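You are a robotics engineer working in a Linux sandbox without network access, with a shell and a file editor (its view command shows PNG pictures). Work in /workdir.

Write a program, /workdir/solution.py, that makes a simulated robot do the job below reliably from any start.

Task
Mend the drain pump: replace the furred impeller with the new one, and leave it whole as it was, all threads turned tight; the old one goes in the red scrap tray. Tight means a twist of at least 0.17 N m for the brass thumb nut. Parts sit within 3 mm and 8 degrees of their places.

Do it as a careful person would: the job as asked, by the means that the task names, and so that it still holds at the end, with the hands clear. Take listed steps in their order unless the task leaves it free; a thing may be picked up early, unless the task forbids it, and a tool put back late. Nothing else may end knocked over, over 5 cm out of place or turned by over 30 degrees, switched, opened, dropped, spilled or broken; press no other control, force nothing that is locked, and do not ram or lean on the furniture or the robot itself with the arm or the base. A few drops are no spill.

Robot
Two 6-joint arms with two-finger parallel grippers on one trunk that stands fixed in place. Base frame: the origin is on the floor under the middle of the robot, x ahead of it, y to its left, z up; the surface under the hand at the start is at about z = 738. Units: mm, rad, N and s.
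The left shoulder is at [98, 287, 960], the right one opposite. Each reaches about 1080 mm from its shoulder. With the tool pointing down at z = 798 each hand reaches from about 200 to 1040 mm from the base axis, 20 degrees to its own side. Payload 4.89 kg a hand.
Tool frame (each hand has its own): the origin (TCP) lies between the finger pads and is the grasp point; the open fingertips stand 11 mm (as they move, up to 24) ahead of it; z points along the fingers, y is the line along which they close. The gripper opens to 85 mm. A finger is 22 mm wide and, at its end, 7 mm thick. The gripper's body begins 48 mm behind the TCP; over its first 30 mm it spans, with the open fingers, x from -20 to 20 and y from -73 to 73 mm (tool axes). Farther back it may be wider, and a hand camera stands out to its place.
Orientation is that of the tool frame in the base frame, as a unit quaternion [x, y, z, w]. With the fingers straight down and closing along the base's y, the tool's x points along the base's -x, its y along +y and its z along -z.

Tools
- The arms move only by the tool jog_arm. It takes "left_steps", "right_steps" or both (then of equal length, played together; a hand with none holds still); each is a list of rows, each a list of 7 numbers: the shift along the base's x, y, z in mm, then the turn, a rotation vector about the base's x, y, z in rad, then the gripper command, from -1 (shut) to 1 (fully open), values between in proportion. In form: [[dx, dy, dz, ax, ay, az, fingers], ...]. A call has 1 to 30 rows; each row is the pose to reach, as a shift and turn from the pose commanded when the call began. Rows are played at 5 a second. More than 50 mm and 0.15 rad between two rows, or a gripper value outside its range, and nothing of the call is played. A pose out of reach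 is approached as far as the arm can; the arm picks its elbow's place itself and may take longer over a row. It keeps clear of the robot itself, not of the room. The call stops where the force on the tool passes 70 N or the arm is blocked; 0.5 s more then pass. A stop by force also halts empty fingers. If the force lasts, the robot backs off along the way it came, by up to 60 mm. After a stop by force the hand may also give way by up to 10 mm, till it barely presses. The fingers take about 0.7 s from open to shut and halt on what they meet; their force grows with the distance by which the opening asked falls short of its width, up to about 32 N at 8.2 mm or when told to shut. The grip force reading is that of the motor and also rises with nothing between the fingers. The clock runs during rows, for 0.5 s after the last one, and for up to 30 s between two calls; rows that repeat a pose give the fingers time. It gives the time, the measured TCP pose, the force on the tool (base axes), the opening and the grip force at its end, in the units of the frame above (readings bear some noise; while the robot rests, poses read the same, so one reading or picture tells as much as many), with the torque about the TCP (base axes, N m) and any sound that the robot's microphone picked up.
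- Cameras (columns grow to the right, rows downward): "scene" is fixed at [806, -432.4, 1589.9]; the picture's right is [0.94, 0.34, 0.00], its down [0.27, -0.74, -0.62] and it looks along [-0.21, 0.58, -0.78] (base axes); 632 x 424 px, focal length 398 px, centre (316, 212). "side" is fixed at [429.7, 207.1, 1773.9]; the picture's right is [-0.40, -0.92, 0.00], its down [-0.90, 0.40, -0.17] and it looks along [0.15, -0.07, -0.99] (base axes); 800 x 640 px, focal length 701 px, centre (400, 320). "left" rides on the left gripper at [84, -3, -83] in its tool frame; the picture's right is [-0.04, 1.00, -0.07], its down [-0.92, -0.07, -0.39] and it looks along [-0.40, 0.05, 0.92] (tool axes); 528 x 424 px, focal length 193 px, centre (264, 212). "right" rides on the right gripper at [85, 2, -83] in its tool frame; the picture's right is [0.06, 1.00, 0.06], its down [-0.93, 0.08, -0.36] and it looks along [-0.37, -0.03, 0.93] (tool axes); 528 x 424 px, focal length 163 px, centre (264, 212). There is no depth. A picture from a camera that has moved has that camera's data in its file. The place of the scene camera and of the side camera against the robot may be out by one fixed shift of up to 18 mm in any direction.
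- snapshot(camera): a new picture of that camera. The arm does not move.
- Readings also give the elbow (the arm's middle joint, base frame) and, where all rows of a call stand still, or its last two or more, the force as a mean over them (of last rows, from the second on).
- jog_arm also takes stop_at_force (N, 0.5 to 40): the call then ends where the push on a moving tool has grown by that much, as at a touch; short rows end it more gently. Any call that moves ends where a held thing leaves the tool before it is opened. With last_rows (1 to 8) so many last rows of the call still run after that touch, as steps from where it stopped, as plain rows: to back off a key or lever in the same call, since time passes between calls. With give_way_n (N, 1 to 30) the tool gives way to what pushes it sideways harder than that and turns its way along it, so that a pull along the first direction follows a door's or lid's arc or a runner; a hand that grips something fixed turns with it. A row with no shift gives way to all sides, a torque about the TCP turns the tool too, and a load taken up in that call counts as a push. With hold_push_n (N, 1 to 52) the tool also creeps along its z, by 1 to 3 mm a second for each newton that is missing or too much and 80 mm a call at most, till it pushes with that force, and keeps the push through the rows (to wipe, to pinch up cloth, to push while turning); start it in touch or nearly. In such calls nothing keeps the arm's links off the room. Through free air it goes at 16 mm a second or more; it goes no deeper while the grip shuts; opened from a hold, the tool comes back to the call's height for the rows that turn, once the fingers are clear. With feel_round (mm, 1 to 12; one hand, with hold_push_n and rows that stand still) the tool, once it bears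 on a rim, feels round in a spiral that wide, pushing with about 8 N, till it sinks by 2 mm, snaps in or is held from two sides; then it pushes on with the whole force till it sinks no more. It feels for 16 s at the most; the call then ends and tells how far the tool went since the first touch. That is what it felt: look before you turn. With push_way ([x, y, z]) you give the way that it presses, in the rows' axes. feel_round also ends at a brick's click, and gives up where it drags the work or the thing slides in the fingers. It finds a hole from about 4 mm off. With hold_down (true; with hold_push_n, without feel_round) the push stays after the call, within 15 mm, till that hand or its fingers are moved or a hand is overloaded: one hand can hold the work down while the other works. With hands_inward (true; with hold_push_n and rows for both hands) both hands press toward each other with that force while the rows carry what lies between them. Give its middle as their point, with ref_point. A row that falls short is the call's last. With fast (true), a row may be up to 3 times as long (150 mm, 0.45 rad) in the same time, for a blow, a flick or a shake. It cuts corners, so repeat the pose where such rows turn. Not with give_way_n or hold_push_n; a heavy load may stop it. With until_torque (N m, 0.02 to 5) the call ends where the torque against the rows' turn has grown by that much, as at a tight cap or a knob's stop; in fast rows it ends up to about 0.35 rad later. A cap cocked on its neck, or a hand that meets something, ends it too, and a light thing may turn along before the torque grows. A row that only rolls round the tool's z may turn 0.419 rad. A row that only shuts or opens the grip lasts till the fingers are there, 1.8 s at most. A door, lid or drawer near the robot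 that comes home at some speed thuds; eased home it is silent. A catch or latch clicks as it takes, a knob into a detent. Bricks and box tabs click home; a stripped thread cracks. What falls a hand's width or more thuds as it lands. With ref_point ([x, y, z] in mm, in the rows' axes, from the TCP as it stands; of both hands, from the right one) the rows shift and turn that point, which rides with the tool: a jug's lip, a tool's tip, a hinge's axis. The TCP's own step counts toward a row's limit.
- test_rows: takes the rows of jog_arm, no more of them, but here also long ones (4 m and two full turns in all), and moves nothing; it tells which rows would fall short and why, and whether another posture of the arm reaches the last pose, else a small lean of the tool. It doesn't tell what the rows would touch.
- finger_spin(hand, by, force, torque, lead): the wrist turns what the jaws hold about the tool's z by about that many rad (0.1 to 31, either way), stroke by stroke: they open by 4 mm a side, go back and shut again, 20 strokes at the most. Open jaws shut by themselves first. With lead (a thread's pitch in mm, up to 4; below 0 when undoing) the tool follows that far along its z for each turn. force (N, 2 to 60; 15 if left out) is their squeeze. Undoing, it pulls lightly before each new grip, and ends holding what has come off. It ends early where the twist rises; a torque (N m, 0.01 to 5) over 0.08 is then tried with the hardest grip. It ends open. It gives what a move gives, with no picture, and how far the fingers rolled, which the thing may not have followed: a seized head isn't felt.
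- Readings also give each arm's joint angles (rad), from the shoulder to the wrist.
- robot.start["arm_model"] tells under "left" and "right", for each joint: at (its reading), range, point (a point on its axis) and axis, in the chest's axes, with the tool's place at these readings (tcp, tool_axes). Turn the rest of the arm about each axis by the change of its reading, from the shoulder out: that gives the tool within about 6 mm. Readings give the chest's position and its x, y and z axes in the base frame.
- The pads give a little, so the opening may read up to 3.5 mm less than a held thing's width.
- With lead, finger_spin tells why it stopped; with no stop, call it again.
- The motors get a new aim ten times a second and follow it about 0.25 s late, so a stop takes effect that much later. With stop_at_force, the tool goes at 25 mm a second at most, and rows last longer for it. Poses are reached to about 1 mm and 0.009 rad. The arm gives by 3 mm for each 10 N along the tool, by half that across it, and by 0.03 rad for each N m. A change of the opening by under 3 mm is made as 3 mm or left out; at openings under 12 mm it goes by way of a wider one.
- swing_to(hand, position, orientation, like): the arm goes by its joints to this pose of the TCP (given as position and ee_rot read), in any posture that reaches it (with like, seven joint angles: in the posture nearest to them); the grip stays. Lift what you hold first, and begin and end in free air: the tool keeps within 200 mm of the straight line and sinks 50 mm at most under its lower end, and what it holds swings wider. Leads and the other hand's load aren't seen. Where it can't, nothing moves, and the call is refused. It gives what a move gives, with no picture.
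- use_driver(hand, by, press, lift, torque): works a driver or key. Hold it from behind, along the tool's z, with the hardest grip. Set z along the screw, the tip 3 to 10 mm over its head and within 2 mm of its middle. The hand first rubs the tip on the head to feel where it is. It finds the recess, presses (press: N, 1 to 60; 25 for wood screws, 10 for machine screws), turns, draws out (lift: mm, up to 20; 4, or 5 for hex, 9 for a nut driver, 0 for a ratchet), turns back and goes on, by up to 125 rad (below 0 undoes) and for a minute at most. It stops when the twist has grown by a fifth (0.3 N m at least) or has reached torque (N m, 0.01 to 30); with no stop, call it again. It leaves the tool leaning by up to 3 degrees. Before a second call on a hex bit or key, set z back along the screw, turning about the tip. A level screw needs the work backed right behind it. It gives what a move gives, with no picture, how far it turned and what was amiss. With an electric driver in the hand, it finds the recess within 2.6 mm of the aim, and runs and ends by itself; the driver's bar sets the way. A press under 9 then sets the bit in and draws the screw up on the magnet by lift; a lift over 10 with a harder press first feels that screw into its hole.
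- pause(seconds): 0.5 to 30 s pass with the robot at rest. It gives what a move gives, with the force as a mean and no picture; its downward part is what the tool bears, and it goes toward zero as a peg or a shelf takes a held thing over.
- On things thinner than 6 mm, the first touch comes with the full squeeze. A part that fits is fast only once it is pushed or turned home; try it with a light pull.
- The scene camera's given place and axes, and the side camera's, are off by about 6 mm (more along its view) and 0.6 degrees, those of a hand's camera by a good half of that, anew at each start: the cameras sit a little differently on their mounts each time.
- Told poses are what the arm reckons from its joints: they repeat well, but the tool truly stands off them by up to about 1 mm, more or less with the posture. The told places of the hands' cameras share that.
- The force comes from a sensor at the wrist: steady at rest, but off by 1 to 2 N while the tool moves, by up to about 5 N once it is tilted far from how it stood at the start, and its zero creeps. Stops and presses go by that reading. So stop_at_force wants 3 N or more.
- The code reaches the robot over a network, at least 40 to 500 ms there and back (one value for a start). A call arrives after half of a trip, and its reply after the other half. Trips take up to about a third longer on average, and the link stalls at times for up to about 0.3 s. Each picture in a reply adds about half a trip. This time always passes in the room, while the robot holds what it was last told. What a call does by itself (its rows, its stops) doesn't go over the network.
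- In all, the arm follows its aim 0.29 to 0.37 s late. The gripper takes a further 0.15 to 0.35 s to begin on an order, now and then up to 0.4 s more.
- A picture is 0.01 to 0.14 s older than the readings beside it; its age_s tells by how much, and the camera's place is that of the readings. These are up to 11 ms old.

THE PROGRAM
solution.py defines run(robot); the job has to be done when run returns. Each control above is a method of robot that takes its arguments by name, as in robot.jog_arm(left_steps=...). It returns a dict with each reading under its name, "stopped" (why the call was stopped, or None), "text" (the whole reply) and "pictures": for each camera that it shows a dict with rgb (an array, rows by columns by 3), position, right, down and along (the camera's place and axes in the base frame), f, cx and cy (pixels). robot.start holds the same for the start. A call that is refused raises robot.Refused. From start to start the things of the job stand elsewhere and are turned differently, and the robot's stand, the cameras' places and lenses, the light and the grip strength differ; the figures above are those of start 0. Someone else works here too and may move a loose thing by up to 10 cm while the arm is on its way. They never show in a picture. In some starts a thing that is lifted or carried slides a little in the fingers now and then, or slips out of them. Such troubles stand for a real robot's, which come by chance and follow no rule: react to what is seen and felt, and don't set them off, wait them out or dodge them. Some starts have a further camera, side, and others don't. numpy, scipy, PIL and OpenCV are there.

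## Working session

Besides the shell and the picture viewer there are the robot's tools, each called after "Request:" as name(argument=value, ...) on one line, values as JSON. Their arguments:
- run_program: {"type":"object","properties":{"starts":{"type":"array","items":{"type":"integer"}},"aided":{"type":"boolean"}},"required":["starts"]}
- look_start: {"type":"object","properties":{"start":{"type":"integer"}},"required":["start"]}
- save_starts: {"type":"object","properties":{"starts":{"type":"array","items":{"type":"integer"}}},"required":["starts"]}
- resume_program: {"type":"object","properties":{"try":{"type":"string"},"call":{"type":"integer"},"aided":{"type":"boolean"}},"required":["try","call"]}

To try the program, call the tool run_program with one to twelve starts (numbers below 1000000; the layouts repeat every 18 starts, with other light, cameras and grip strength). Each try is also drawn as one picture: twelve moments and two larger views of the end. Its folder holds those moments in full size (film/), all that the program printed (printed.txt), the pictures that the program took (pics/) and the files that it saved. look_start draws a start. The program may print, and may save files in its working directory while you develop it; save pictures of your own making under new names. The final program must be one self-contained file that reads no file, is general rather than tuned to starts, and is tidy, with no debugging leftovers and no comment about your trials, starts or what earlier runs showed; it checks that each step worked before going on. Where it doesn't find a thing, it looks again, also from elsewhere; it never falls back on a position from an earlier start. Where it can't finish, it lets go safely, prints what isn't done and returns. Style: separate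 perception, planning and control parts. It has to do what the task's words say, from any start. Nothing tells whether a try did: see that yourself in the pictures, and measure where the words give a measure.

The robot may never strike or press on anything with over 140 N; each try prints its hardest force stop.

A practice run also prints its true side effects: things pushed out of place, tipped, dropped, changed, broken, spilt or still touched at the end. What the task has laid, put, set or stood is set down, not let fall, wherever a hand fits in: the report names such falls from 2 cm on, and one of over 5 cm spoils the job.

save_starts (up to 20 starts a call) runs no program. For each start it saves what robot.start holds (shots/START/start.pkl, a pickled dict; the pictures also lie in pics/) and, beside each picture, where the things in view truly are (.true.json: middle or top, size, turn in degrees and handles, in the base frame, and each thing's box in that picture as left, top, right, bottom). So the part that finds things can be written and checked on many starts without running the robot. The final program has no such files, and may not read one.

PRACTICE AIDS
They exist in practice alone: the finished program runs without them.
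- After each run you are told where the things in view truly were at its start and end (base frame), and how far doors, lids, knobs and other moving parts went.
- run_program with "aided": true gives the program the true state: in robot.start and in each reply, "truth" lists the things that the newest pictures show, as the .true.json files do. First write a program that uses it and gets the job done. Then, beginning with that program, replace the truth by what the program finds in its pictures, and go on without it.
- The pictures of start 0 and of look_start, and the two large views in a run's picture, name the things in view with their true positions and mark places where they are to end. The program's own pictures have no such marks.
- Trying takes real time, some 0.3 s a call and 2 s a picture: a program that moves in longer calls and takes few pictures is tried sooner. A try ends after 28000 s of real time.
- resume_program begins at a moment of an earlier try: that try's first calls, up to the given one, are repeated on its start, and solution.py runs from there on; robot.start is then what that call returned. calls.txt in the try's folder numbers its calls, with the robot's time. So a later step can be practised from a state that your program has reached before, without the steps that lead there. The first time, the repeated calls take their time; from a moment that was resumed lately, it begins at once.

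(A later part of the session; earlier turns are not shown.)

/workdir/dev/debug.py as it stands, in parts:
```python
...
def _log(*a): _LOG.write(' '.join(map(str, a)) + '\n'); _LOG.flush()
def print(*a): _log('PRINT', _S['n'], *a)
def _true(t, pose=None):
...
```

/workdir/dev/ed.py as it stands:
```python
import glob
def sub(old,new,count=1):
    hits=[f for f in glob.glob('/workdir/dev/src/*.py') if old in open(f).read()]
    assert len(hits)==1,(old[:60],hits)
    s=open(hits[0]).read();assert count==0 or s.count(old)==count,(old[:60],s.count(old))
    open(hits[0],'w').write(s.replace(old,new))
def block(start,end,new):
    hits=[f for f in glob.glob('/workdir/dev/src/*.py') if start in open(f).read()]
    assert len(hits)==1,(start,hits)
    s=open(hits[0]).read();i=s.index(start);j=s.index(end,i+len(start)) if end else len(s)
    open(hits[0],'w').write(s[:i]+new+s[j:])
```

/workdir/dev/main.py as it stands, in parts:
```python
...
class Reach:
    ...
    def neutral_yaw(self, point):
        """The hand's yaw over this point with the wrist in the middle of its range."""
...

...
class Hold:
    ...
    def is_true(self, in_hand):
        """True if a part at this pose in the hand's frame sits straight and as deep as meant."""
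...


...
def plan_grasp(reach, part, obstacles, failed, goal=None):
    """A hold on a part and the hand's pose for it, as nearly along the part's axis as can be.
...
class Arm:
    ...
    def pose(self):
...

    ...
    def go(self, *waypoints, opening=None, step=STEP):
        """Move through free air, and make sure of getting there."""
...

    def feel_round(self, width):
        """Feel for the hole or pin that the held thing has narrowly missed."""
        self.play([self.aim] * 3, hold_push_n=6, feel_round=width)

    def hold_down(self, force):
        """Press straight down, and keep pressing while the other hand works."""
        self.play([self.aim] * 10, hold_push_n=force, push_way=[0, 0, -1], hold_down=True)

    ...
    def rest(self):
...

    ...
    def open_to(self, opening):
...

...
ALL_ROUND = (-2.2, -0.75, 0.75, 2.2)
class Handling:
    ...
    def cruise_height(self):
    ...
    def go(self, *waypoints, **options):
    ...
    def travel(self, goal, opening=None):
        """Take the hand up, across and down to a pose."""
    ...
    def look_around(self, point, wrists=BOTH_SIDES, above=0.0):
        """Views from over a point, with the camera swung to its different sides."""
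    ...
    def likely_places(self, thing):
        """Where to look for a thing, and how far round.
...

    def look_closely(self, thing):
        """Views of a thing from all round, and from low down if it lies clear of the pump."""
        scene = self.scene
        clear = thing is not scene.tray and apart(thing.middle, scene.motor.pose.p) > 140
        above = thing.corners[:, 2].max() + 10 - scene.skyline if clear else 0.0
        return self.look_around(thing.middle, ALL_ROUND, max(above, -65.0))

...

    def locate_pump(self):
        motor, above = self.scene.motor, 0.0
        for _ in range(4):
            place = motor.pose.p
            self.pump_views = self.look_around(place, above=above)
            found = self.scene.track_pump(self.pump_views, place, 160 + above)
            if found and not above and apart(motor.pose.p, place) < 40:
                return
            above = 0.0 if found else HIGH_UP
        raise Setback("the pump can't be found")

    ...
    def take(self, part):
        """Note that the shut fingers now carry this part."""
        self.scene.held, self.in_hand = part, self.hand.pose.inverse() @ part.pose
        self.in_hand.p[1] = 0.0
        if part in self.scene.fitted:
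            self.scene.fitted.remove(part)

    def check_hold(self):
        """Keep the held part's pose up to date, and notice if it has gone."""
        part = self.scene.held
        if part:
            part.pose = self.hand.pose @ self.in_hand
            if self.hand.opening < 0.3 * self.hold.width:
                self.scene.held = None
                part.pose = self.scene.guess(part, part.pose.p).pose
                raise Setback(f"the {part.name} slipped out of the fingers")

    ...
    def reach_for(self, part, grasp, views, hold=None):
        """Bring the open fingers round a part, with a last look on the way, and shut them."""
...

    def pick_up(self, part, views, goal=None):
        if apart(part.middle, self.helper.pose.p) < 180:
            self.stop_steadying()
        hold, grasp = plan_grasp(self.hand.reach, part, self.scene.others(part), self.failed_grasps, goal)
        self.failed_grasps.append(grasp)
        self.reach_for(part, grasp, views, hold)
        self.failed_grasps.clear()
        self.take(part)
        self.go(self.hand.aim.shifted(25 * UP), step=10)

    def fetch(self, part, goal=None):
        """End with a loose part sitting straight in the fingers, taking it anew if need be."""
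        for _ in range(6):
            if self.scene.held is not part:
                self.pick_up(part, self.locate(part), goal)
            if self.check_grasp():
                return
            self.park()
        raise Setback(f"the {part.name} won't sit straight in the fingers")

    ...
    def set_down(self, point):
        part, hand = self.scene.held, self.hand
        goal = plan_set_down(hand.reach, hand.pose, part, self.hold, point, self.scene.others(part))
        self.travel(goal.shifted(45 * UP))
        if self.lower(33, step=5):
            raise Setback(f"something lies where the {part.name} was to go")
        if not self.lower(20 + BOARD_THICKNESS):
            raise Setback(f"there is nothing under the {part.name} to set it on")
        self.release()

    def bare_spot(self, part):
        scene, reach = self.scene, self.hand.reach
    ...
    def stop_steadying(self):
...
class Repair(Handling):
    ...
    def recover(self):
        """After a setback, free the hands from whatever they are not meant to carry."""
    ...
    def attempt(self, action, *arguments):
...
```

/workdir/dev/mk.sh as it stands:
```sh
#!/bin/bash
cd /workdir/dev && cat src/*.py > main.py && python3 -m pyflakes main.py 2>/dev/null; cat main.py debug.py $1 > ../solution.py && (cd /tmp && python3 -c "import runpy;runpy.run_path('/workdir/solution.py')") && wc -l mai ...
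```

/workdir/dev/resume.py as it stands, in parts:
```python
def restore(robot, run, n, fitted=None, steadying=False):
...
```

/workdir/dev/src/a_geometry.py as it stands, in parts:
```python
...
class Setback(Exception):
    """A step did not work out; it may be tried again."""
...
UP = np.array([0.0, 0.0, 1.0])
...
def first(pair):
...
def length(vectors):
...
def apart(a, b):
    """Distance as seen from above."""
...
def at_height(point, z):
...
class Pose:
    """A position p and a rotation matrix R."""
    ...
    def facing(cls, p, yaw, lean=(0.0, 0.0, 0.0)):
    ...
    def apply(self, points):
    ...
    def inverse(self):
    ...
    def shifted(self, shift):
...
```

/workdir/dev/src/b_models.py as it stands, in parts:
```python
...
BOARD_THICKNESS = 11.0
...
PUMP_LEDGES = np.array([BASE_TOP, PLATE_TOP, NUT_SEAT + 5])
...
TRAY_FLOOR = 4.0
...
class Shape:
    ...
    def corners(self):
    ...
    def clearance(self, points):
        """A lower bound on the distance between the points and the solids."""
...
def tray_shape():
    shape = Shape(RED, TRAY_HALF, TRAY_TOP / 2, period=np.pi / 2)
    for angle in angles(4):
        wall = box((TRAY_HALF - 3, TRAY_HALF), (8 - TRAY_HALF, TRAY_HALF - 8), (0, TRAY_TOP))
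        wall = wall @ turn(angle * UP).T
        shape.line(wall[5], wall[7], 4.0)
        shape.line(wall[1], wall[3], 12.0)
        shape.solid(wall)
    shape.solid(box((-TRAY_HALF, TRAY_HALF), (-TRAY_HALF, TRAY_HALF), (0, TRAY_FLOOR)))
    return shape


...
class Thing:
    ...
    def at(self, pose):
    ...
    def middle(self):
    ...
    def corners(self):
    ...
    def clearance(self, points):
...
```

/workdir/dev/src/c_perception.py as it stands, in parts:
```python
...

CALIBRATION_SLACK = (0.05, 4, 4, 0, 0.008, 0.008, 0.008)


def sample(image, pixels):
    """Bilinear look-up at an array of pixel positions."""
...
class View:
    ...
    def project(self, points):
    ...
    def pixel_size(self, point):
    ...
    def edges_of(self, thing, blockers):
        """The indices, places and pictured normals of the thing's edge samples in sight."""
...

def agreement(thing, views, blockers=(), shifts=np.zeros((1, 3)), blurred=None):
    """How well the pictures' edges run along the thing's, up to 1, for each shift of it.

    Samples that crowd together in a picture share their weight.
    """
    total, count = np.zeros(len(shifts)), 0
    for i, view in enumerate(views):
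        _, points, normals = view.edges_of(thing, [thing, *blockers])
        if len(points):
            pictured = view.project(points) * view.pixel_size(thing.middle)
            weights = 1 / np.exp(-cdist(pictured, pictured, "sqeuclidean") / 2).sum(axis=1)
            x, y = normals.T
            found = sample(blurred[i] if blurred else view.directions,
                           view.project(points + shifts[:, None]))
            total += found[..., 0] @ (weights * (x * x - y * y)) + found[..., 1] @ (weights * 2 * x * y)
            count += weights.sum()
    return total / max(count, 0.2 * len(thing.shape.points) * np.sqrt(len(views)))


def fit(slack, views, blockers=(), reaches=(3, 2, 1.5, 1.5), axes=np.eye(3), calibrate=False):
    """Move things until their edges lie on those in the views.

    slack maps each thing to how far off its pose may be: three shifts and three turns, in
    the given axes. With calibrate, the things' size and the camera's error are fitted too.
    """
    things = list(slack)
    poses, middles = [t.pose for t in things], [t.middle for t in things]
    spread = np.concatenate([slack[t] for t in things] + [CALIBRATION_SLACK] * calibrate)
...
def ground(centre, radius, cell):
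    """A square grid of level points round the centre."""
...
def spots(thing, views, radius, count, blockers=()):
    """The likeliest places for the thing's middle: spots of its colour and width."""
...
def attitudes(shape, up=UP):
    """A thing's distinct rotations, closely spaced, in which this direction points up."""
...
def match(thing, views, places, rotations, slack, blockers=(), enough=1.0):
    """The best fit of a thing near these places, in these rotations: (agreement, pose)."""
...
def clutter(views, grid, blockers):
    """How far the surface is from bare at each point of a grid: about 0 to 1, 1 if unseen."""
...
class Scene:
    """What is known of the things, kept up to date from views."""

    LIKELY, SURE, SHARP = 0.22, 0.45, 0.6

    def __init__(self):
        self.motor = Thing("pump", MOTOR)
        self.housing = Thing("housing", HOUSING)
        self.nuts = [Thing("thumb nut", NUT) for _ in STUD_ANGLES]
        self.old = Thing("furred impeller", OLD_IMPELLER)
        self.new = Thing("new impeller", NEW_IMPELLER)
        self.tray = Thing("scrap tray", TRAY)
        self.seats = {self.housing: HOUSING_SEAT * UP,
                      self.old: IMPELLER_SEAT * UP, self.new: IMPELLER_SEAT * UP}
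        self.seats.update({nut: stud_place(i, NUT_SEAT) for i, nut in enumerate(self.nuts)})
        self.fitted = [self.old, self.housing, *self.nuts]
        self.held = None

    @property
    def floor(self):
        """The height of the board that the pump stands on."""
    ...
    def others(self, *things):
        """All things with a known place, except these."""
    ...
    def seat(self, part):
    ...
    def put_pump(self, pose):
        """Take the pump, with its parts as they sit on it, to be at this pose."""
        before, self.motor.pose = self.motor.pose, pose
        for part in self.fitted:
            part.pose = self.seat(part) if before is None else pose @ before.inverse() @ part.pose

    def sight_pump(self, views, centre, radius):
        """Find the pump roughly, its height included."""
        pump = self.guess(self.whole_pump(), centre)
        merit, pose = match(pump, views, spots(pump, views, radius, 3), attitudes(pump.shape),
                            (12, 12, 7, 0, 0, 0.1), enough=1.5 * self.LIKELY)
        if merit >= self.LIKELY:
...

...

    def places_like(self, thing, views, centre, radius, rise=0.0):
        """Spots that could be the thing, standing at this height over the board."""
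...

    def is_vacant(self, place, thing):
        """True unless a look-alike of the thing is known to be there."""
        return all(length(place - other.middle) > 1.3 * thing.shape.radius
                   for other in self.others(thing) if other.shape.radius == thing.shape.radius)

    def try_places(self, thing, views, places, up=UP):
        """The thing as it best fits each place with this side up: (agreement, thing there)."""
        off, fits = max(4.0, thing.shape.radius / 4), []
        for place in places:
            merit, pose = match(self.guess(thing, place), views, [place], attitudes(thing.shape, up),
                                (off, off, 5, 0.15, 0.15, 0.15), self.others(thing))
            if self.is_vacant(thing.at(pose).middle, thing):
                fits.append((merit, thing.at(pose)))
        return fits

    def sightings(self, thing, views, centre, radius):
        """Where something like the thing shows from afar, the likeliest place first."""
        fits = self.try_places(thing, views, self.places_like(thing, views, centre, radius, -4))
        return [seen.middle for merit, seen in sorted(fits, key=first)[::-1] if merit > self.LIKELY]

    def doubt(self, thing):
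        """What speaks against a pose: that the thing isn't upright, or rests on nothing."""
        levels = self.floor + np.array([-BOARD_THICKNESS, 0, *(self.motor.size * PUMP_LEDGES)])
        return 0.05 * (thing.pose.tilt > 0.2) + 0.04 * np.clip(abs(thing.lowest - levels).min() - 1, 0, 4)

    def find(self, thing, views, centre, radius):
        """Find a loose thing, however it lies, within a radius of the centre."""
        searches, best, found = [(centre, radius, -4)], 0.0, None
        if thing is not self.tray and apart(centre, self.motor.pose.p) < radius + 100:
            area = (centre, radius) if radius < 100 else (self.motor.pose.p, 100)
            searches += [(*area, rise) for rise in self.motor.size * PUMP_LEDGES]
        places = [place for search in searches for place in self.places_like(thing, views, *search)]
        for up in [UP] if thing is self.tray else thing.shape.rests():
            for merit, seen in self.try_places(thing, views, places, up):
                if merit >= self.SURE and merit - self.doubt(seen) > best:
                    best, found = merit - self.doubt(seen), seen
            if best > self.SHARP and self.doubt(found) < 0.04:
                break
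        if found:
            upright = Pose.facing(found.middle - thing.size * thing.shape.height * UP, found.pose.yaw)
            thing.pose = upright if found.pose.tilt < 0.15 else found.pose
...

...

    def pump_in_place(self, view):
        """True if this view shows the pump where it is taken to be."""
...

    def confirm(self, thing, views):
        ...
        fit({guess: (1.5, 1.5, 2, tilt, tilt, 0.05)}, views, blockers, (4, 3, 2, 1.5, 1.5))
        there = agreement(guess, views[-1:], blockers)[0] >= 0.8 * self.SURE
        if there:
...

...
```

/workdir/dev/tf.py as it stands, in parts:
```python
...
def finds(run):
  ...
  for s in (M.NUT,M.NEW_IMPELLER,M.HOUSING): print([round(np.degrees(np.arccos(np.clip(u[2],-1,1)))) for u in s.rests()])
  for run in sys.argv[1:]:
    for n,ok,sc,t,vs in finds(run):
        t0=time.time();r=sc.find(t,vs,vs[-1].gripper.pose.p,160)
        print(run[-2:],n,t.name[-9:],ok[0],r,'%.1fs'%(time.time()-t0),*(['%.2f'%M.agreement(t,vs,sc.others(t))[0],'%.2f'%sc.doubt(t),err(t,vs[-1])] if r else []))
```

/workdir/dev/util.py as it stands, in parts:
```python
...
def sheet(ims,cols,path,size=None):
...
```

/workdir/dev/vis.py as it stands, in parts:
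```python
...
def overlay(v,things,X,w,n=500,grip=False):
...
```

```bash
cd /workdir/dev; cat > e.py <<'E'
from ed import *
block("    def places_like(self","    def is_vacant(",'''    def places_like(self, thing, views, centre, radius, rise=-4.0):
        """Spots that could be the thing, standing at this height over the board.

        On the bench, they have to lie in the open: the leaflet's pictures make spots too.
        """
        guess, blockers = thing.at(Pose(at_height(centre, self.floor + rise))), self.others(thing)
        grid, places = ground(guess.pose.p, radius + 100, 3.0), []
        busy = clutter(views, grid, blockers)
        for place in spots(guess, views, radius, 12, blockers):
            around = busy[(abs(apart(grid, place) - thing.shape.radius - 32) < 16) & (busy < 1)]
            if self.is_vacant(place, thing) and (rise > 0 or np.sum(around < 0.27) > len(around) / 2):
                places.append(place)
        return places[:3]

''')
sub('''self.places_like(thing, views, centre, radius, -4))
        return [seen.middle for merit, seen in sorted(fits, key=first)[::-1] if merit > self.LIKELY]''','''self.places_like(thing, views, centre, radius))
        return [seen.middle for merit, seen in sorted(fits, key=first)[::-1] if merit > self.FAIR]''')
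sub("searches, best, found = [(centre, radius, -4)], 0.0, None","searches, best, found = [(centre, radius)], 0.0, None")
sub("LIKELY, SURE, SHARP = 0.22, 0.45, 0.6","LIKELY, FAIR, SURE, SHARP = 0.22, 0.35, 0.45, 0.6")
sub("0.8 * self.SURE","self.FAIR",0)
sub("enough=1.5 * self.LIKELY","enough=self.FAIR")
sub('''        before, self.motor.pose = self.motor.pose, pose
        for part in self.fitted:
            part.pose = self.seat(part) if before is None else pose @ before.inverse() @ part.pose
''','''        before, self.motor.pose = self.motor.pose, pose
        for part in self.fitted:
            moved = self.seat(part) if before is None else pose @ before.inverse() @ part.pose
            part.pose = Pose(at_height(self.seat(part).p, moved.p[2]), moved.R)
''')
block("    def feel_round(self","    def hold_down(","")
E
python3 e.py; ./mk.sh;  python3 tf.py 019_start5 019_start9 019_start10 019_start8 | tail -n +22; grep -n "STEP" ../runs/019_start9/log.txt | tr '\n' ' '; cat x1.py
```

```text
1894 main.py
t5 591 thumb nut T True 6.9s 0.77 0.05 [ 0.2 -0.6  0. ] 178/180
t5 595 thumb nut T True 6.9s 0.81 0.05 [ 0.2 -0.6 -0.2] 178/180
t5 624 thumb nut T True 6.7s 0.69 0.21 [-31.4 -31.7 -95.3] 73/180
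t5 628 thumb nut F True 6.5s 0.57 0.15 [10.3  9.   4.2] 54/180
t5 639 thumb nut T True 2.4s 0.80 0.07 [-0.3 -0.3  5.6] 47/47
t5 682 thumb nut T True 6.8s 0.63 0.14 [-0.2  1.7  0.8] 28/90
t5 686 thumb nut T True 7.2s 0.54 0.05 [ 1.1 -0.7  4. ] 88/90
t5 710 thumb nut T True 6.7s 0.60 0.08 [1.1 2.2 1.1] 10/90
t5 714 thumb nut T True 7.1s 0.57 0.05 [ 0.8 -0.8  4.7] 89/90
t5 738 thumb nut T True 6.5s 0.60 0.06 [-0.1  2.3  1.6] 10/90
t5 742 thumb nut T True 7.1s 0.53 0.05 [ 0.  -0.7  4.2] 89/90
t5 766 thumb nut T True 6.9s 0.60 0.07 [0.2 2.3 1.2] 11/90
t9 33 crap tray T True 1.0s 0.90 0.02 [ 2.  -0.9 -3. ] 0/0
t9 41  impeller T True 22.3s 0.65 0.05 [182.2  47.1  14.6] 133/32
t9 319 crap tray T True 1.2s 0.74 0.01 [ 0.4 -1.2 -2.7] 0/0
t9 329 crap tray T True 1.3s 0.90 0.01 [ 0.9 -1.3 -2.9] 0/0
t9 329  impeller T True 23.9s 0.71 0.06 [ 61.4 -34.2 -15.2] 117/0
t9 333  impeller T True 24.6s 0.66 0.05 [183.   41.7  13.5] 133/29
t9 380 housing T False 81.0s
t9 428 thumb nut T True 2.7s 0.88 0.00 [ 0.3 -0.4 -1.3] 0/0
t9 451 thumb nut T True 2.8s 0.89 0.00 [ 0.4 -0.7 -0.8] 0/0
t9 497 thumb nut T True 2.5s 0.90 0.00 [-0.  -0.  -1.2] 0/0
t9 526 thumb nut T True 2.6s 0.87 0.00 [ 0.4 -0.7 -1.2] 0/0
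t9 554 thumb nut T True 2.8s 0.88 0.00 [ 0.7 -0.5 -1. ] 0/0
t9 897 crap tray T True 1.3s 0.90 0.02 [ 1.8 -1.3 -3. ] 0/0
t9 897  impeller T True 21.7s 0.70 0.05 [ 67.7 -36.8 -15.8] 129/0
10 33 crap tray T True 0.6s 0.94 0.00 [-1.8 -1.1 -0.6] 0/0
10 41  impeller T True 2.4s 0.63 0.00 [-0.2 -0.  -0.4] 0/0
10 273 crap tray T True 1.0s 0.82 0.00 [-1.8 -0.7 -0.8] 0/0
10 283 crap tray T False 0.6s
10 283  impeller T True 5.9s 0.81 0.21 [ -2.9   4.7 -24.7] 156/0
10 287  impeller T True 2.3s 0.61 0.00 [ 0.  -0.  -0.6] 0/0
10 325 housing T True 3.5s 0.79 0.00 [-0.1  0.7 -1.3] 0/0
10 373 thumb nut T True 2.7s 0.89 0.00 [ 0.3  0.2 -1.1] 0/0
10 401 thumb nut T True 2.2s 0.90 0.00 [ 0.   0.2 -0.1] 0/0
10 405 thumb nut T True 2.1s 0.83 0.00 [-0.6 -0.3  0. ] 0/0
10 429 thumb nut T True 2.2s 0.85 0.00 [ 0.7  0.3 -0.6] 0/0
10 433 thumb nut T True 2.2s 0.89 0.00 [ 0.   0.2 -0.9] 0/0
10 461 thumb nut T True 2.1s 0.83 0.00 [-0.5 -0.2 -0.6] 0/0
10 465 thumb nut T True 2.2s 0.88 0.00 [ 0.5  0.2 -1.3] 0/0
10 511 thumb nut T True 2.1s 0.89 0.00 [ 1.3  0.6 -1.1] 0/0
10 770 crap tray T False 0.7s
10 770  impeller T True 1.6s 0.63 0.02 [ 1.7  0.6 -6.2] 9/0
t8 33 crap tray T True 0.8s 0.84 0.08 [-0.4  0.5 -4. ] 0/0
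t8 45  impeller T True 23.0s 0.58 0.00 [ 0.7 -0.6 -0.1] 0/0
t8 281 crap tray T True 1.0s 0.67 0.12 [ 0.2  1.2 -5. ] 0/0
t8 291 crap tray T True 0.9s 0.84 0.11 [ 0.1  0.7 -4.7] 0/0
t8 291  impeller T True 20.9s 0.73 0.06 [ 62.  -38.1 -17.2] 123/0
t8 295  impeller T True 2.6s 0.60 0.00 [ 0.1 -0.3 -0.3] 0/0
t8 340 housing T True 3.2s 0.70 0.00 [ 0.2  0.3 -1.1] 0/0
t8 388 thumb nut T True 2.4s 0.78 0.00 [-0.   0.8 -1.7] 0/0
t8 392 thumb nut T True 7.4s 0.83 0.05 [ 1.6  1.1 -1.3] 12/0
t8 415 thumb nut T True 2.2s 0.83 0.00 [ 1.1 -0.4 -1.4] 9/0
t8 467 thumb nut T True 2.2s 0.82 0.00 [ 2.   1.1 -1.6] 11/0
t8 471 thumb nut T True 2.2s 0.83 0.00 [ 0.9  0.4 -0.5] 9/0
t8 499 thumb nut T True 2.4s 0.79 0.00 [ 0.   1.2 -1.7] 0/0
t8 503 thumb nut T True 2.2s 0.76 0.00 [ 0.   0.6 -0.8] 0/0
t8 849 crap tray T True 0.9s 0.85 0.07 [ 0.2  0.8 -3.8] 0/0
t8 849  impeller T True 18.8s 0.58 0.09 [ 1.  -0.8 -1.8] 0/0
1:STEP 0 t0 survey 18:STEP 13 t30 touch_pump 33:STEP 25 t50 locate 43:STEP 33 t63 locate 53:STEP 41 t78 draw_pump_in 54:STEP 41 t78 remove_nut 123:STEP 105 t231 remove_nut 193:STEP 171 t386 remove_nut 253:STEP 227 t515 remove_housing 281:STEP 251 t560 scrap_old 372:STEP 329 t726 fit_new 427:STEP 376 t816 fit_housing 470:STEP 411 t882 start_nut 601:STEP 522 t1089 start_nut 635:STEP 550 t1138 start_nut 669:STEP 578 t1190 run_down 732:STEP 636 t1315 run_down 792:STEP 691 t1433 run_down 852:STEP 746 t1553 tighten 999:STEP 885 t1740 return_pump 1003:STEP 888 t1750 inspect 1020:STEP 897 t1762 withdraw @guarded
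def run(robot):
    job = restore(robot, '015_start4', 729); job.steady_base(); nuts = job.scene.nuts
    print('z', [probe(job, n) for n in nuts], probe_ear(job, 0), truths())
    done = set()
    for r in range(8):
        for i, n in enumerate(nuts):
            if i in done: continue
            c = curve(job, n, 2.4, 0.15, 0.5); print(i, c)
            if c[-1] > 50: done.add(i)
        if len(done) == 3: break
    print('z', [probe(job, n) for n in nuts], probe_ear(job, 0), truths())
```

```bash
cd /workdir/dev; cat > t.py <<'E'
from tf import *
ims=[]
for run,ns in (('019_start9',(41,329)),('019_start10',(283,)),('019_start8',(392,)),('019_start5',(624,))):
  for n,ok,sc,t,vs in finds(run):
    if n not in ns or t is sc.tray: continue
    r=sc.find(t,vs,vs[-1].gripper.pose.p,160)
    print([(round(M.agreement(t,[v],sc.others(t))[0],2),len(v.edges_of(t,sc.others())[0]),len(v.edges_of(t,[t])[0])) for v in vs],len(t.shape.points),min(o.clearance(t.middle[None]) for o in sc.others(t)))
    ims.append([overlay(v,[t,*sc.others(t)],t.middle,45,300) for v in vs])
sheet([i[0] for i in ims]+[i[1] for i in ims],5,'a.png')
E
python3 t.py
```

```text
[(np.float64(0.57), 55, 86), (np.float64(0.74), 59, 99)] 148 0.668537938861709
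[(np.float64(0.73), 60, 69), (np.float64(0.68), 63, 96)] 148 4.325282927422336
[(np.float64(0.85), 50, 68), (np.float64(0.77), 47, 68)] 148 -1.4498325516696013
[(np.float64(0.88), 61, 61), (np.float64(0.79), 70, 70)] 116 43.811499155445674
[(np.float64(0.47), 48, 67), (np.float64(0.58), 19, 33)] 116 4.183827024319402
```

View /workdir/dev/a.png

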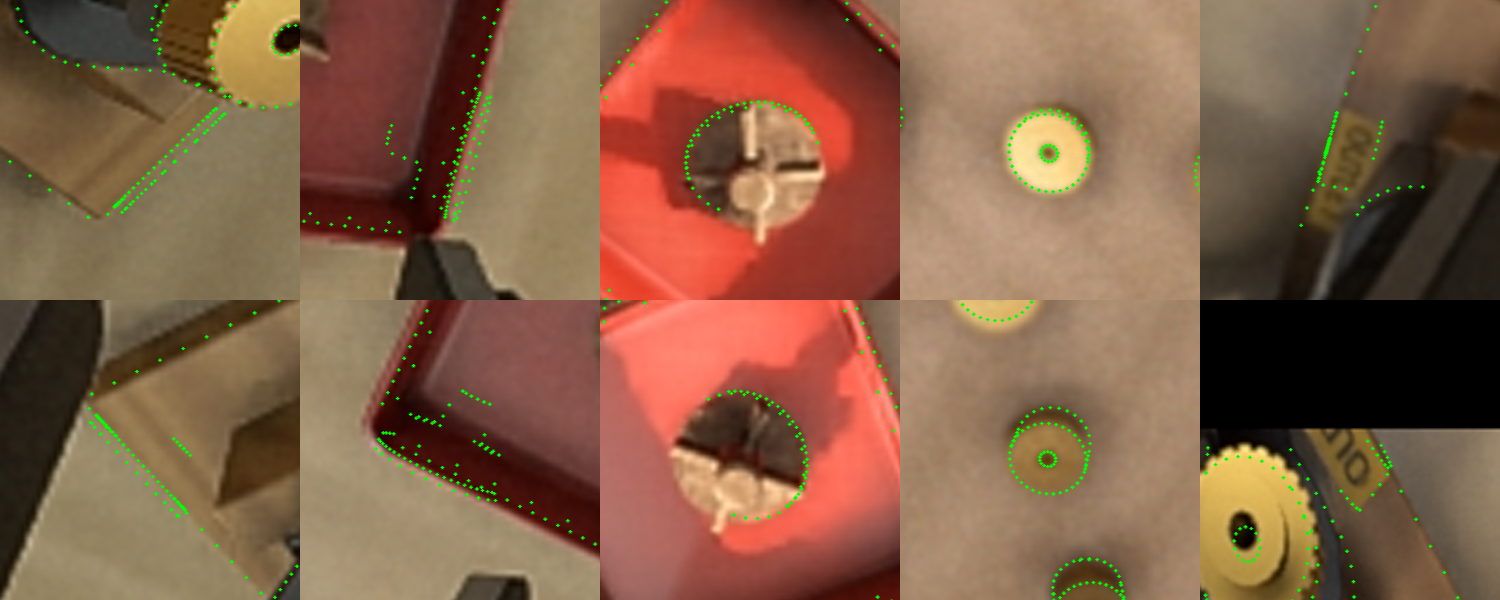

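```bash
cd /workdir/dev; cat > e.py <<'E'
from ed import *
block("def agreement(thing","def fit(slack",'''def evidence(thing, view, blockers, shifts, directions):
    """For the thing's edge samples in a view: their weights, doubled normals and support.

    Samples that crowd together in the picture share their weight.
    """
    _, points, normals = view.edges_of(thing, [thing, *blockers])
    if not len(points):
        return np.zeros(0), np.zeros((0, 2)), np.zeros((len(shifts), 0))
    pictured = view.project(points) * view.pixel_size(thing.middle)
    weights = 1 / np.exp(-cdist(pictured, pictured, "sqeuclidean") / 2).sum(axis=1)
    x, y = normals.T
    doubled = np.column_stack([x * x - y * y, 2 * x * y])
    found = sample(directions, view.project(points + shifts[:, None]))
    return weights, doubled, (found * doubled).sum(axis=2)


def agreement(thing, views, blockers=(), shifts=NO_SHIFT, blurred=None, wary=0.0):
    """How well the pictures' edges run along the thing's, up to 1, for each shift of it.

    wary discounts that share of the support which any one straight edge would give as well.
    """
    total, count = np.zeros(len(shifts)), 0.0
    for view, directions in zip(views, blurred or [view.directions for view in views]):
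        weights, doubled, support = evidence(thing, view, blockers, shifts, directions)
        total += support @ weights - wary * length((support * weights) @ doubled)
        count += weights.sum()
    return total / max(count, 0.2 * len(thing.shape.points) * np.sqrt(len(views)))


''')
sub("CALIBRATION_SLACK = (0.05, 4, 4, 0, 0.008, 0.008, 0.008)\n","CALIBRATION_SLACK = (0.05, 4, 4, 0, 0.008, 0.008, 0.008)\nNO_SHIFT = np.zeros((1, 3))\n")
block("    def places_like(self","    def pump_in_place(",'''    def is_vacant(self, place, thing):
        """True unless a look-alike of the thing is known to be there."""
        return all(length(place - other.middle) > 1.3 * thing.shape.radius
                   for other in self.others(thing) if other.shape.radius == thing.shape.radius)

    def doubt(self, thing, pose, views):
        """What speaks against a fallen thing's pose: little to go by, no room or no footing."""
        seen, blockers = thing.at(pose), self.others(thing)
        levels = self.floor + np.array([-BOARD_THICKNESS, 0, *(self.motor.size * PUMP_LEDGES)])
        afloat = np.clip(abs(seen.lowest - levels).min() - 1, 0, 4)
        buried = min(other.clearance(seen.corners) for other in blockers) < -4
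        scant = agreement(seen, views, blockers) - agreement(seen, views, blockers, wary=0.5)
        return scant[0] + 0.04 * afloat + buried

    def candidates(self, thing, views, centre, radius, ups=(UP,), rise=-4.0):
        """Fits of the thing to the spots at this height over the board, as (merit, pose).

        On the bench, busy surroundings count against a spot: the leaflet shows the parts too.
        """
        guess, blockers = thing.at(Pose(at_height(centre, self.floor + rise))), self.others(thing)
        off, extent = max(4.0, thing.shape.radius / 4), apart(thing.shape.corners, 0).max()
        grid, fits = ground(guess.pose.p, radius + extent + 50, 3.0), []
        busy = clutter(views, grid, blockers)
        places = [p for p in spots(guess, views, radius, 8, blockers) if self.is_vacant(p, thing)]
        for place, up in itertools.product(places[:5 if rise < 0 else 3], ups):
            around = busy[(abs(apart(grid, place) - extent - 30) < 18) & (busy < 1)]
            doubt = 2 * max(np.median(around) - 0.3, 0) if rise < 0 and len(around) else 0.0
            tilt = 0.15 * (up[2] < 1)
            merit, pose = match(guess, views, [place], attitudes(thing.shape, up),
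                                (off, off, 5, tilt, tilt, 0.15), blockers)
            if thing in self.fallen:
                doubt += self.doubt(thing, pose, views)
            if self.is_vacant(thing.at(pose).middle, thing):
                fits.append((merit - doubt - 0.4 * tilt, pose))
        return fits

    def sightings(self, thing, views, centre, radius):
        """Where something like the thing shows from afar, the likeliest place first."""
        fits = sorted(self.candidates(thing, views, centre, radius), key=first, reverse=True)
        return [pose.p for merit, pose in fits if merit > (self.LIKELY + self.FAIR) / 2]

    def find(self, thing, views, centre, radius):
        """Find a loose thing within a radius of the centre.

        It stands or leans on the bench, unless it has fallen: then it may lie any way up,
        and on the pump as well.
        """
        rests, pump = thing.shape.rests(), self.motor.pose.p
        fits = [(0.0, None), *self.candidates(thing, views, centre, radius)]
        if thing in self.fallen:
            fits += self.candidates(thing, views, centre, radius, rests[1:])
            area = (centre, radius) if radius < 100 else (pump, 100)
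            for rise in self.motor.size * PUMP_LEDGES if apart(centre, pump) < radius + 100 else ():
                fits += self.candidates(thing, views, *area, rests, rise)
        elif thing is not self.tray and max(fits, key=first)[0] < self.SHARP:
            fits += self.candidates(thing, views, centre, radius, [up for up in rests[1:] if up[2] > 0.8])
        merit, pose = max(fits, key=first)
        if merit > self.FAIR:
            thing.pose = pose
        return merit > self.FAIR

''')
sub("        self.held = None\n\n    @property\n    def floor","        self.fallen = set()\n        self.held = None\n\n    @property\n    def floor")
sub("(0, TRAY_FLOOR)))","(-BOARD_THICKNESS, TRAY_FLOOR)))")
block("    def look_closely(self, thing):","    def locate_pump(self):",'''    def look_closely(self, part):
        """Views of a part from all round, and from low down if it lies clear of the pump."""
        scene = self.scene
        self.stop_steadying()
        clear = apart(part.middle, scene.motor.pose.p) > 140
        above = max(part.corners[:, 2].max() + 10 - scene.skyline, -70.0) if clear else 0.0
        return self.look_around(part.middle, ALL_ROUND, above)

    def locate(self, thing):
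        """Find a loose thing and measure it from right above. Gives the views."""
        scene = self.scene
        for place, radius in self.likely_places(thing):
            views = self.look_around(place)
            if not scene.find(thing, views, place, radius):
                continue
            if thing in scene.fallen:
                views = self.look_closely(thing)
            elif apart(thing.middle, place) > 40:
                views = self.look_around(thing.middle)
            else:
                return views
            if scene.find(thing, views, thing.middle, 30):
                return views
        if thing is not scene.tray:
            scene.fallen.add(thing)
        raise Setback(f"the {thing.name} can't be found")

''')
sub('''                self.scene.held = None
                part.pose = self.scene.guess''','''                self.scene.held = None
                self.scene.fallen.add(part)
                part.pose = self.scene.guess''')
block("    def pick_up(self, part","    def fetch(",'''    def pick_up(self, part, views, goal=None):
        scene, hand = self.scene, self.hand
        if apart(part.middle, self.helper.pose.p) < 180:
            self.stop_steadying()
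        hold, grasp = plan_grasp(hand.reach, part, scene.others(part), self.failed_grasps, goal)
        try:
            self.reach_for(part, grasp, views, hold)
        except Setback:
            self.failed_grasps.append(grasp)
            scene.fallen.add(part)
            raise
        self.failed_grasps.clear()
        self.take(part)
        self.go(hand.aim.shifted(25 * UP), step=10)

''')
sub('''            raise Setback(f"there is nothing under the {part.name} to set it on")
''','''            raise Setback(f"there is nothing under the {part.name} to set it on")
        if not self.hold.is_true(self.in_hand):
            self.scene.fallen.add(part)
''')
sub('''        self.in_hand.p[1] = 0.0
''','''        self.in_hand.p[1] -= self.in_hand.apply(self.hold.pinch)[1]
        self.scene.fallen.discard(part)
''')
E
python3 e.py; ./mk.sh; sed -i 's/        t0=time.time();r=sc.find/        if run.endswith("t5") and n>580 or "-f" in sys.argv and t is not sc.tray: sc.fallen.add(t)\n        t0=time.time();r=sc.find/; s/sc.doubt(t)/sc.doubt(t,t.pose,vs)/; s/for run in sys.argv\[1:\]:/for run in [a for a in sys.argv[1:] if a[0]!="-"]:/; /for s in (M.NUT/d' tf.py;  python3 tf.py 019_start5 019_start9 019_start10 019_start8 > o.txt; grep -v "nut T True.* 0/0" o.txt | grep -v "tray T True" | cut -c1-90
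```

```text
1921 main.py
t5 41  impeller T True 1.1s 0.71 0.05 [-0.6 -0.7  0.5] 0/0
t5 167 thumb nut T True 2.3s 0.50 1.17 [ -38.8   25.7 -108.6] 20/0
t5 361  impeller T True 1.0s 0.67 0.09 [-0.3  0.1 -1.3] 0/0
t5 365  impeller T True 1.1s 0.68 0.05 [-0.3 -0.5  0.3] 0/0
t5 421 housing T True 5.6s 0.80 0.05 [-0.1 -0.3  0. ] 0/0
t5 591 thumb nut T True 9.6s 0.84 0.16 [ 0.2 -0.5 -3.8] 0/180
t5 595 thumb nut T True 10.1s 0.81 0.03 [ 0.2 -0.6 -0.2] 178/180
t5 624 thumb nut T False 9.3s
t5 628 thumb nut F False 9.3s
t5 639 thumb nut T True 4.3s 0.70 0.02 [-1.1  1.2  6.2] 0/47
t5 682 thumb nut T True 9.4s 0.61 0.07 [-0.4  1.8  2.5] 0/90
t5 686 thumb nut T True 10.4s 0.56 0.06 [-0.2 -0.   4.6] 0/90
t5 710 thumb nut T True 9.3s 0.60 0.07 [-0.1  1.9  2.4] 0/90
t5 714 thumb nut T True 9.5s 0.54 0.07 [-0.2  0.1  4.8] 0/90
t5 738 thumb nut T True 8.6s 0.61 0.07 [-1.1  1.7  2.4] 0/90
t5 742 thumb nut T True 9.7s 0.55 0.07 [-1.1  0.6  3.9] 0/90
t5 766 thumb nut T True 9.1s 0.59 0.09 [-0.8  1.4  2. ] 0/90
t9 41  impeller T True 6.7s 0.63 0.01 [0.1 0.4 2.7] 32/32
t9 329  impeller T True 5.3s 0.59 1.36 [-24.1 164.  -20.7] 26/0
t9 333  impeller T True 6.3s 0.63 0.01 [ 0.3 -0.4  3.5] 27/29
t9 380 housing T True 5.6s 0.78 0.05 [-0.1  0.1 -1.3] 0/0
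t9 897  impeller T True 5.5s 0.58 1.31 [-22.8 163.9 -19.7] 27/0
10 41  impeller T True 1.1s 0.63 0.04 [-0.2 -0.  -0.4] 0/0
10 283  impeller T True 1.1s 0.65 0.15 [ 0.1  0.  -1. ] 0/0
10 287  impeller T True 1.1s 0.62 0.06 [ 0.   0.  -0.4] 0/0
10 325 housing T True 6.0s 0.79 0.04 [-0.1  0.7 -1.3] 0/0
10 770  impeller T True 1.1s 0.67 0.14 [ 0.8  0.4 -1.1] 0/0
t8 45  impeller T True 6.3s 0.58 0.04 [ 0.7 -0.6 -0.1] 0/0
t8 291  impeller T True 5.7s 0.59 0.10 [ 1.  -1.  -2.6] 0/0
t8 295  impeller T True 6.4s 0.60 0.01 [ 0.1 -0.3 -0.4] 0/0
t8 340 housing T True 5.6s 0.70 0.05 [ 0.2  0.3 -1. ] 0/0
t8 849  impeller T True 5.4s 0.58 0.14 [ 1.1 -0.7 -1.9] 0/0
```

```bash
cd /workdir/dev; cat > e.py <<'E'
from ed import *
sub('''little to go by, no room or no footing."""''','''little to go by, or no footing."""''')
sub('''        buried = min(other.clearance(seen.corners) for other in blockers) < -4
''','')
sub("return scant[0] + 0.04 * afloat + buried","return scant[0] + 0.04 * afloat")
sub('''    def doubt(self, thing''','''    def has_room(self, thing, pose):
        seen = thing.at(pose)
        return thing is self.tray or self.is_vacant(seen.middle, thing) and all(
            other.clearance(seen.corners) > -4 for other in self.others(thing))

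    def doubt(self, thing''')
sub("tilt = 0.15 * (up[2] < 1)","tilt = 0.15 * (apart(up, 0) > 0.01)")
sub('''            if thing in self.fallen:
                doubt += self.doubt(thing, pose, views)
            if self.is_vacant(thing.at(pose).middle, thing):
                fits.append((merit - doubt - 0.4 * tilt, pose))
''','''            doubt += self.doubt(thing, pose, views) if thing in self.fallen else 0.3 * tilt
            if self.has_room(thing, pose) and not 0.01 < pose.tilt < 0.25:
                fits.append((merit - doubt, pose))
''')
E
python3 e.py; cat > x3.py <<'E'
def drop(job, part, where, lean=(0, 0, 0), height=0):
    sc, hand = job.scene, job.hand
    _log('DROP', _S['n'], part.name, where, lean)
    job.fetch(part)
    p = at_height(sc.motor.pose.p + where, job.cruise_height() + height)
    job.travel(Pose.facing(p, hand.reach.neutral_yaw(p) + (1.2 if lean[0] < 0 else 0) * -1, lean))
    hand.open_to(60); hand.rest(); hand.open_to(0)
    try: job.check_hold()
    except Setback: job.recover()
    n = _S['n']; ok = job.attempt(job.put_aside, part)
    print(part.name, 'aside', ok, _S['n'] - n, _true(part))
@guarded
def run(robot):
    job = restore(robot, '019_start9', 329); sc = job.scene
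    for part, where, lean in [(sc.nuts[0], (-40, 300, 0), (-0.9, 0, 0)), (sc.nuts[1], (-60, 330, 0), (0, 0, 0)), (sc.nuts[2], (-10, 62, 0), (0, 0, 0)),
                              (sc.new, (-40, 300, 0), (-1.0, 0, 0)), (sc.nuts[0], (-80, 300, 0), (-1.0, 0, 0)), (sc.nuts[1], (20, -15, 0), (0, 0, 0))]:
        drop(job, part, where, lean)
E
./mk.sh "resume.py x3.py"
```

```text
1924 main.py
```

Request:
resume_program(try="019_start9", call=329, aided=true)

```text
start 9: the program ran to its end; ended at 1322 s after 272 calls; force stops 0; side effects: none; picture: runs/020_start9/film.png
truly, at the start (base frame, mm): pump motor middle [769.0, 114.0, 813.0], turned -111.0 degrees; pump housing middle [770.0, 114.0, 852.0], turned -111.0 degrees; new impeller middle [620.0, -5.0, 766.0], turned -145.0 degrees; brass thumb nut middle [814.0, 97.0, 866.0], turned -170.0 degrees; brass thumb nut middle [762.0, 161.0, 865.0], turned -111.0 degrees; brass thumb nut middle [733.0, 84.0, 866.0], turned -12.0 degrees; furred impeller middle [769.0, 114.0, 841.0], turned -111.0 degrees; drain scrap top [818.0, -132.0, 762.0], turned -86.0 degrees; red scrap tray middle [818.0, -132.0, 771.0], turned -86.0 degrees
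truly, at the end (base frame, mm): pump motor middle [770.0, 115.0, 813.0], turned -110.0 degrees; pump housing middle [788.0, 428.0, 784.0], turned -86.0 degrees; new impeller middle [572.0, -27.0, 758.0], turned -175.0 degrees; brass thumb nut middle [741.0, 309.0, 766.0], turned -67.0 degrees; brass thumb nut middle [709.0, 445.0, 766.0], turned 155.0 degrees; brass thumb nut middle [720.0, 254.0, 766.0], turned 167.0 degrees; furred impeller middle [813.0, -126.0, 774.0], turned -14.0 degrees; drain scrap top [819.0, -131.0, 762.0], turned -86.0 degrees; drain pump work board middle [780.0, 57.0, 752.0], turned -82.0 degrees; red scrap tray middle [819.0, -131.0, 771.0], turned -86.0 degrees; yellow t-shirt middle [746.0, -616.0, 778.0], its own corners (two of the hem, then the upper outer ends) [[669.0, -632.0, 748.0], [739.0, -613.0, 747.0], [809.0, -706.0, 747.0], [681.0, -548.0, 747.0]], the middle of its top edge [832.0, -626.0, 751.0], 21% lying open
Traceback (most recent call last):
  File "solution.py", line 2005, in run
    try: f(robot)
         ~^^^^^^^
  File "solution.py", line 2049, in run
    drop(job, part, where, lean)
    ~~~~^^^^^^^^^^^^^^^^^^^^^^^^
  File "solution.py", line 2036, in drop
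    job.fetch(part)
    ~~~~~~~~~^^^^^^
  File "solution.py", line 1449, in fetch
    self.pick_up(part, self.locate(part), goal)
    ~~~~~~~~~~~~^^^^^^^^^^^^^^^^^^^^^^^^^^^^^^^
  File "solution.py", line 1436, in pick_up
    self.reach_for(part, grasp, views, hold)
    ~~~~~~~~~~~~~~^^^^^^^^^^^^^^^^^^^^^^^^^^
  File "solution.py", line 1421, in reach_for
    raise Setback(f"the {part.name} is no longer where it was seen")
<run_path>.Setback: the new impeller is no longer where it was seen

377 setback: the fingers missed the thumb nut
424 thumb nut aside True 76 thumb nut [740.5 309.1 757.6] err [-0.5  0.1 -0.4] yaw -0.0 tilt 0/0
456 thumb nut aside True 12 thumb nut [709.2 444.7 757.5] err [ 0.2 -0.3 -0.5] yaw -0.0 tilt 0/0
524 setback: the left hand did not get where it was sent
546 setback: the fingers met something on their way to the thumb nut
593 thumb nut aside True 117 thumb nut [719.8 253.5 757.4] err [-0.2 -0.5 -0.6] yaw -0.0 tilt 0/0
CRASH Traceback (most recent call last):
```

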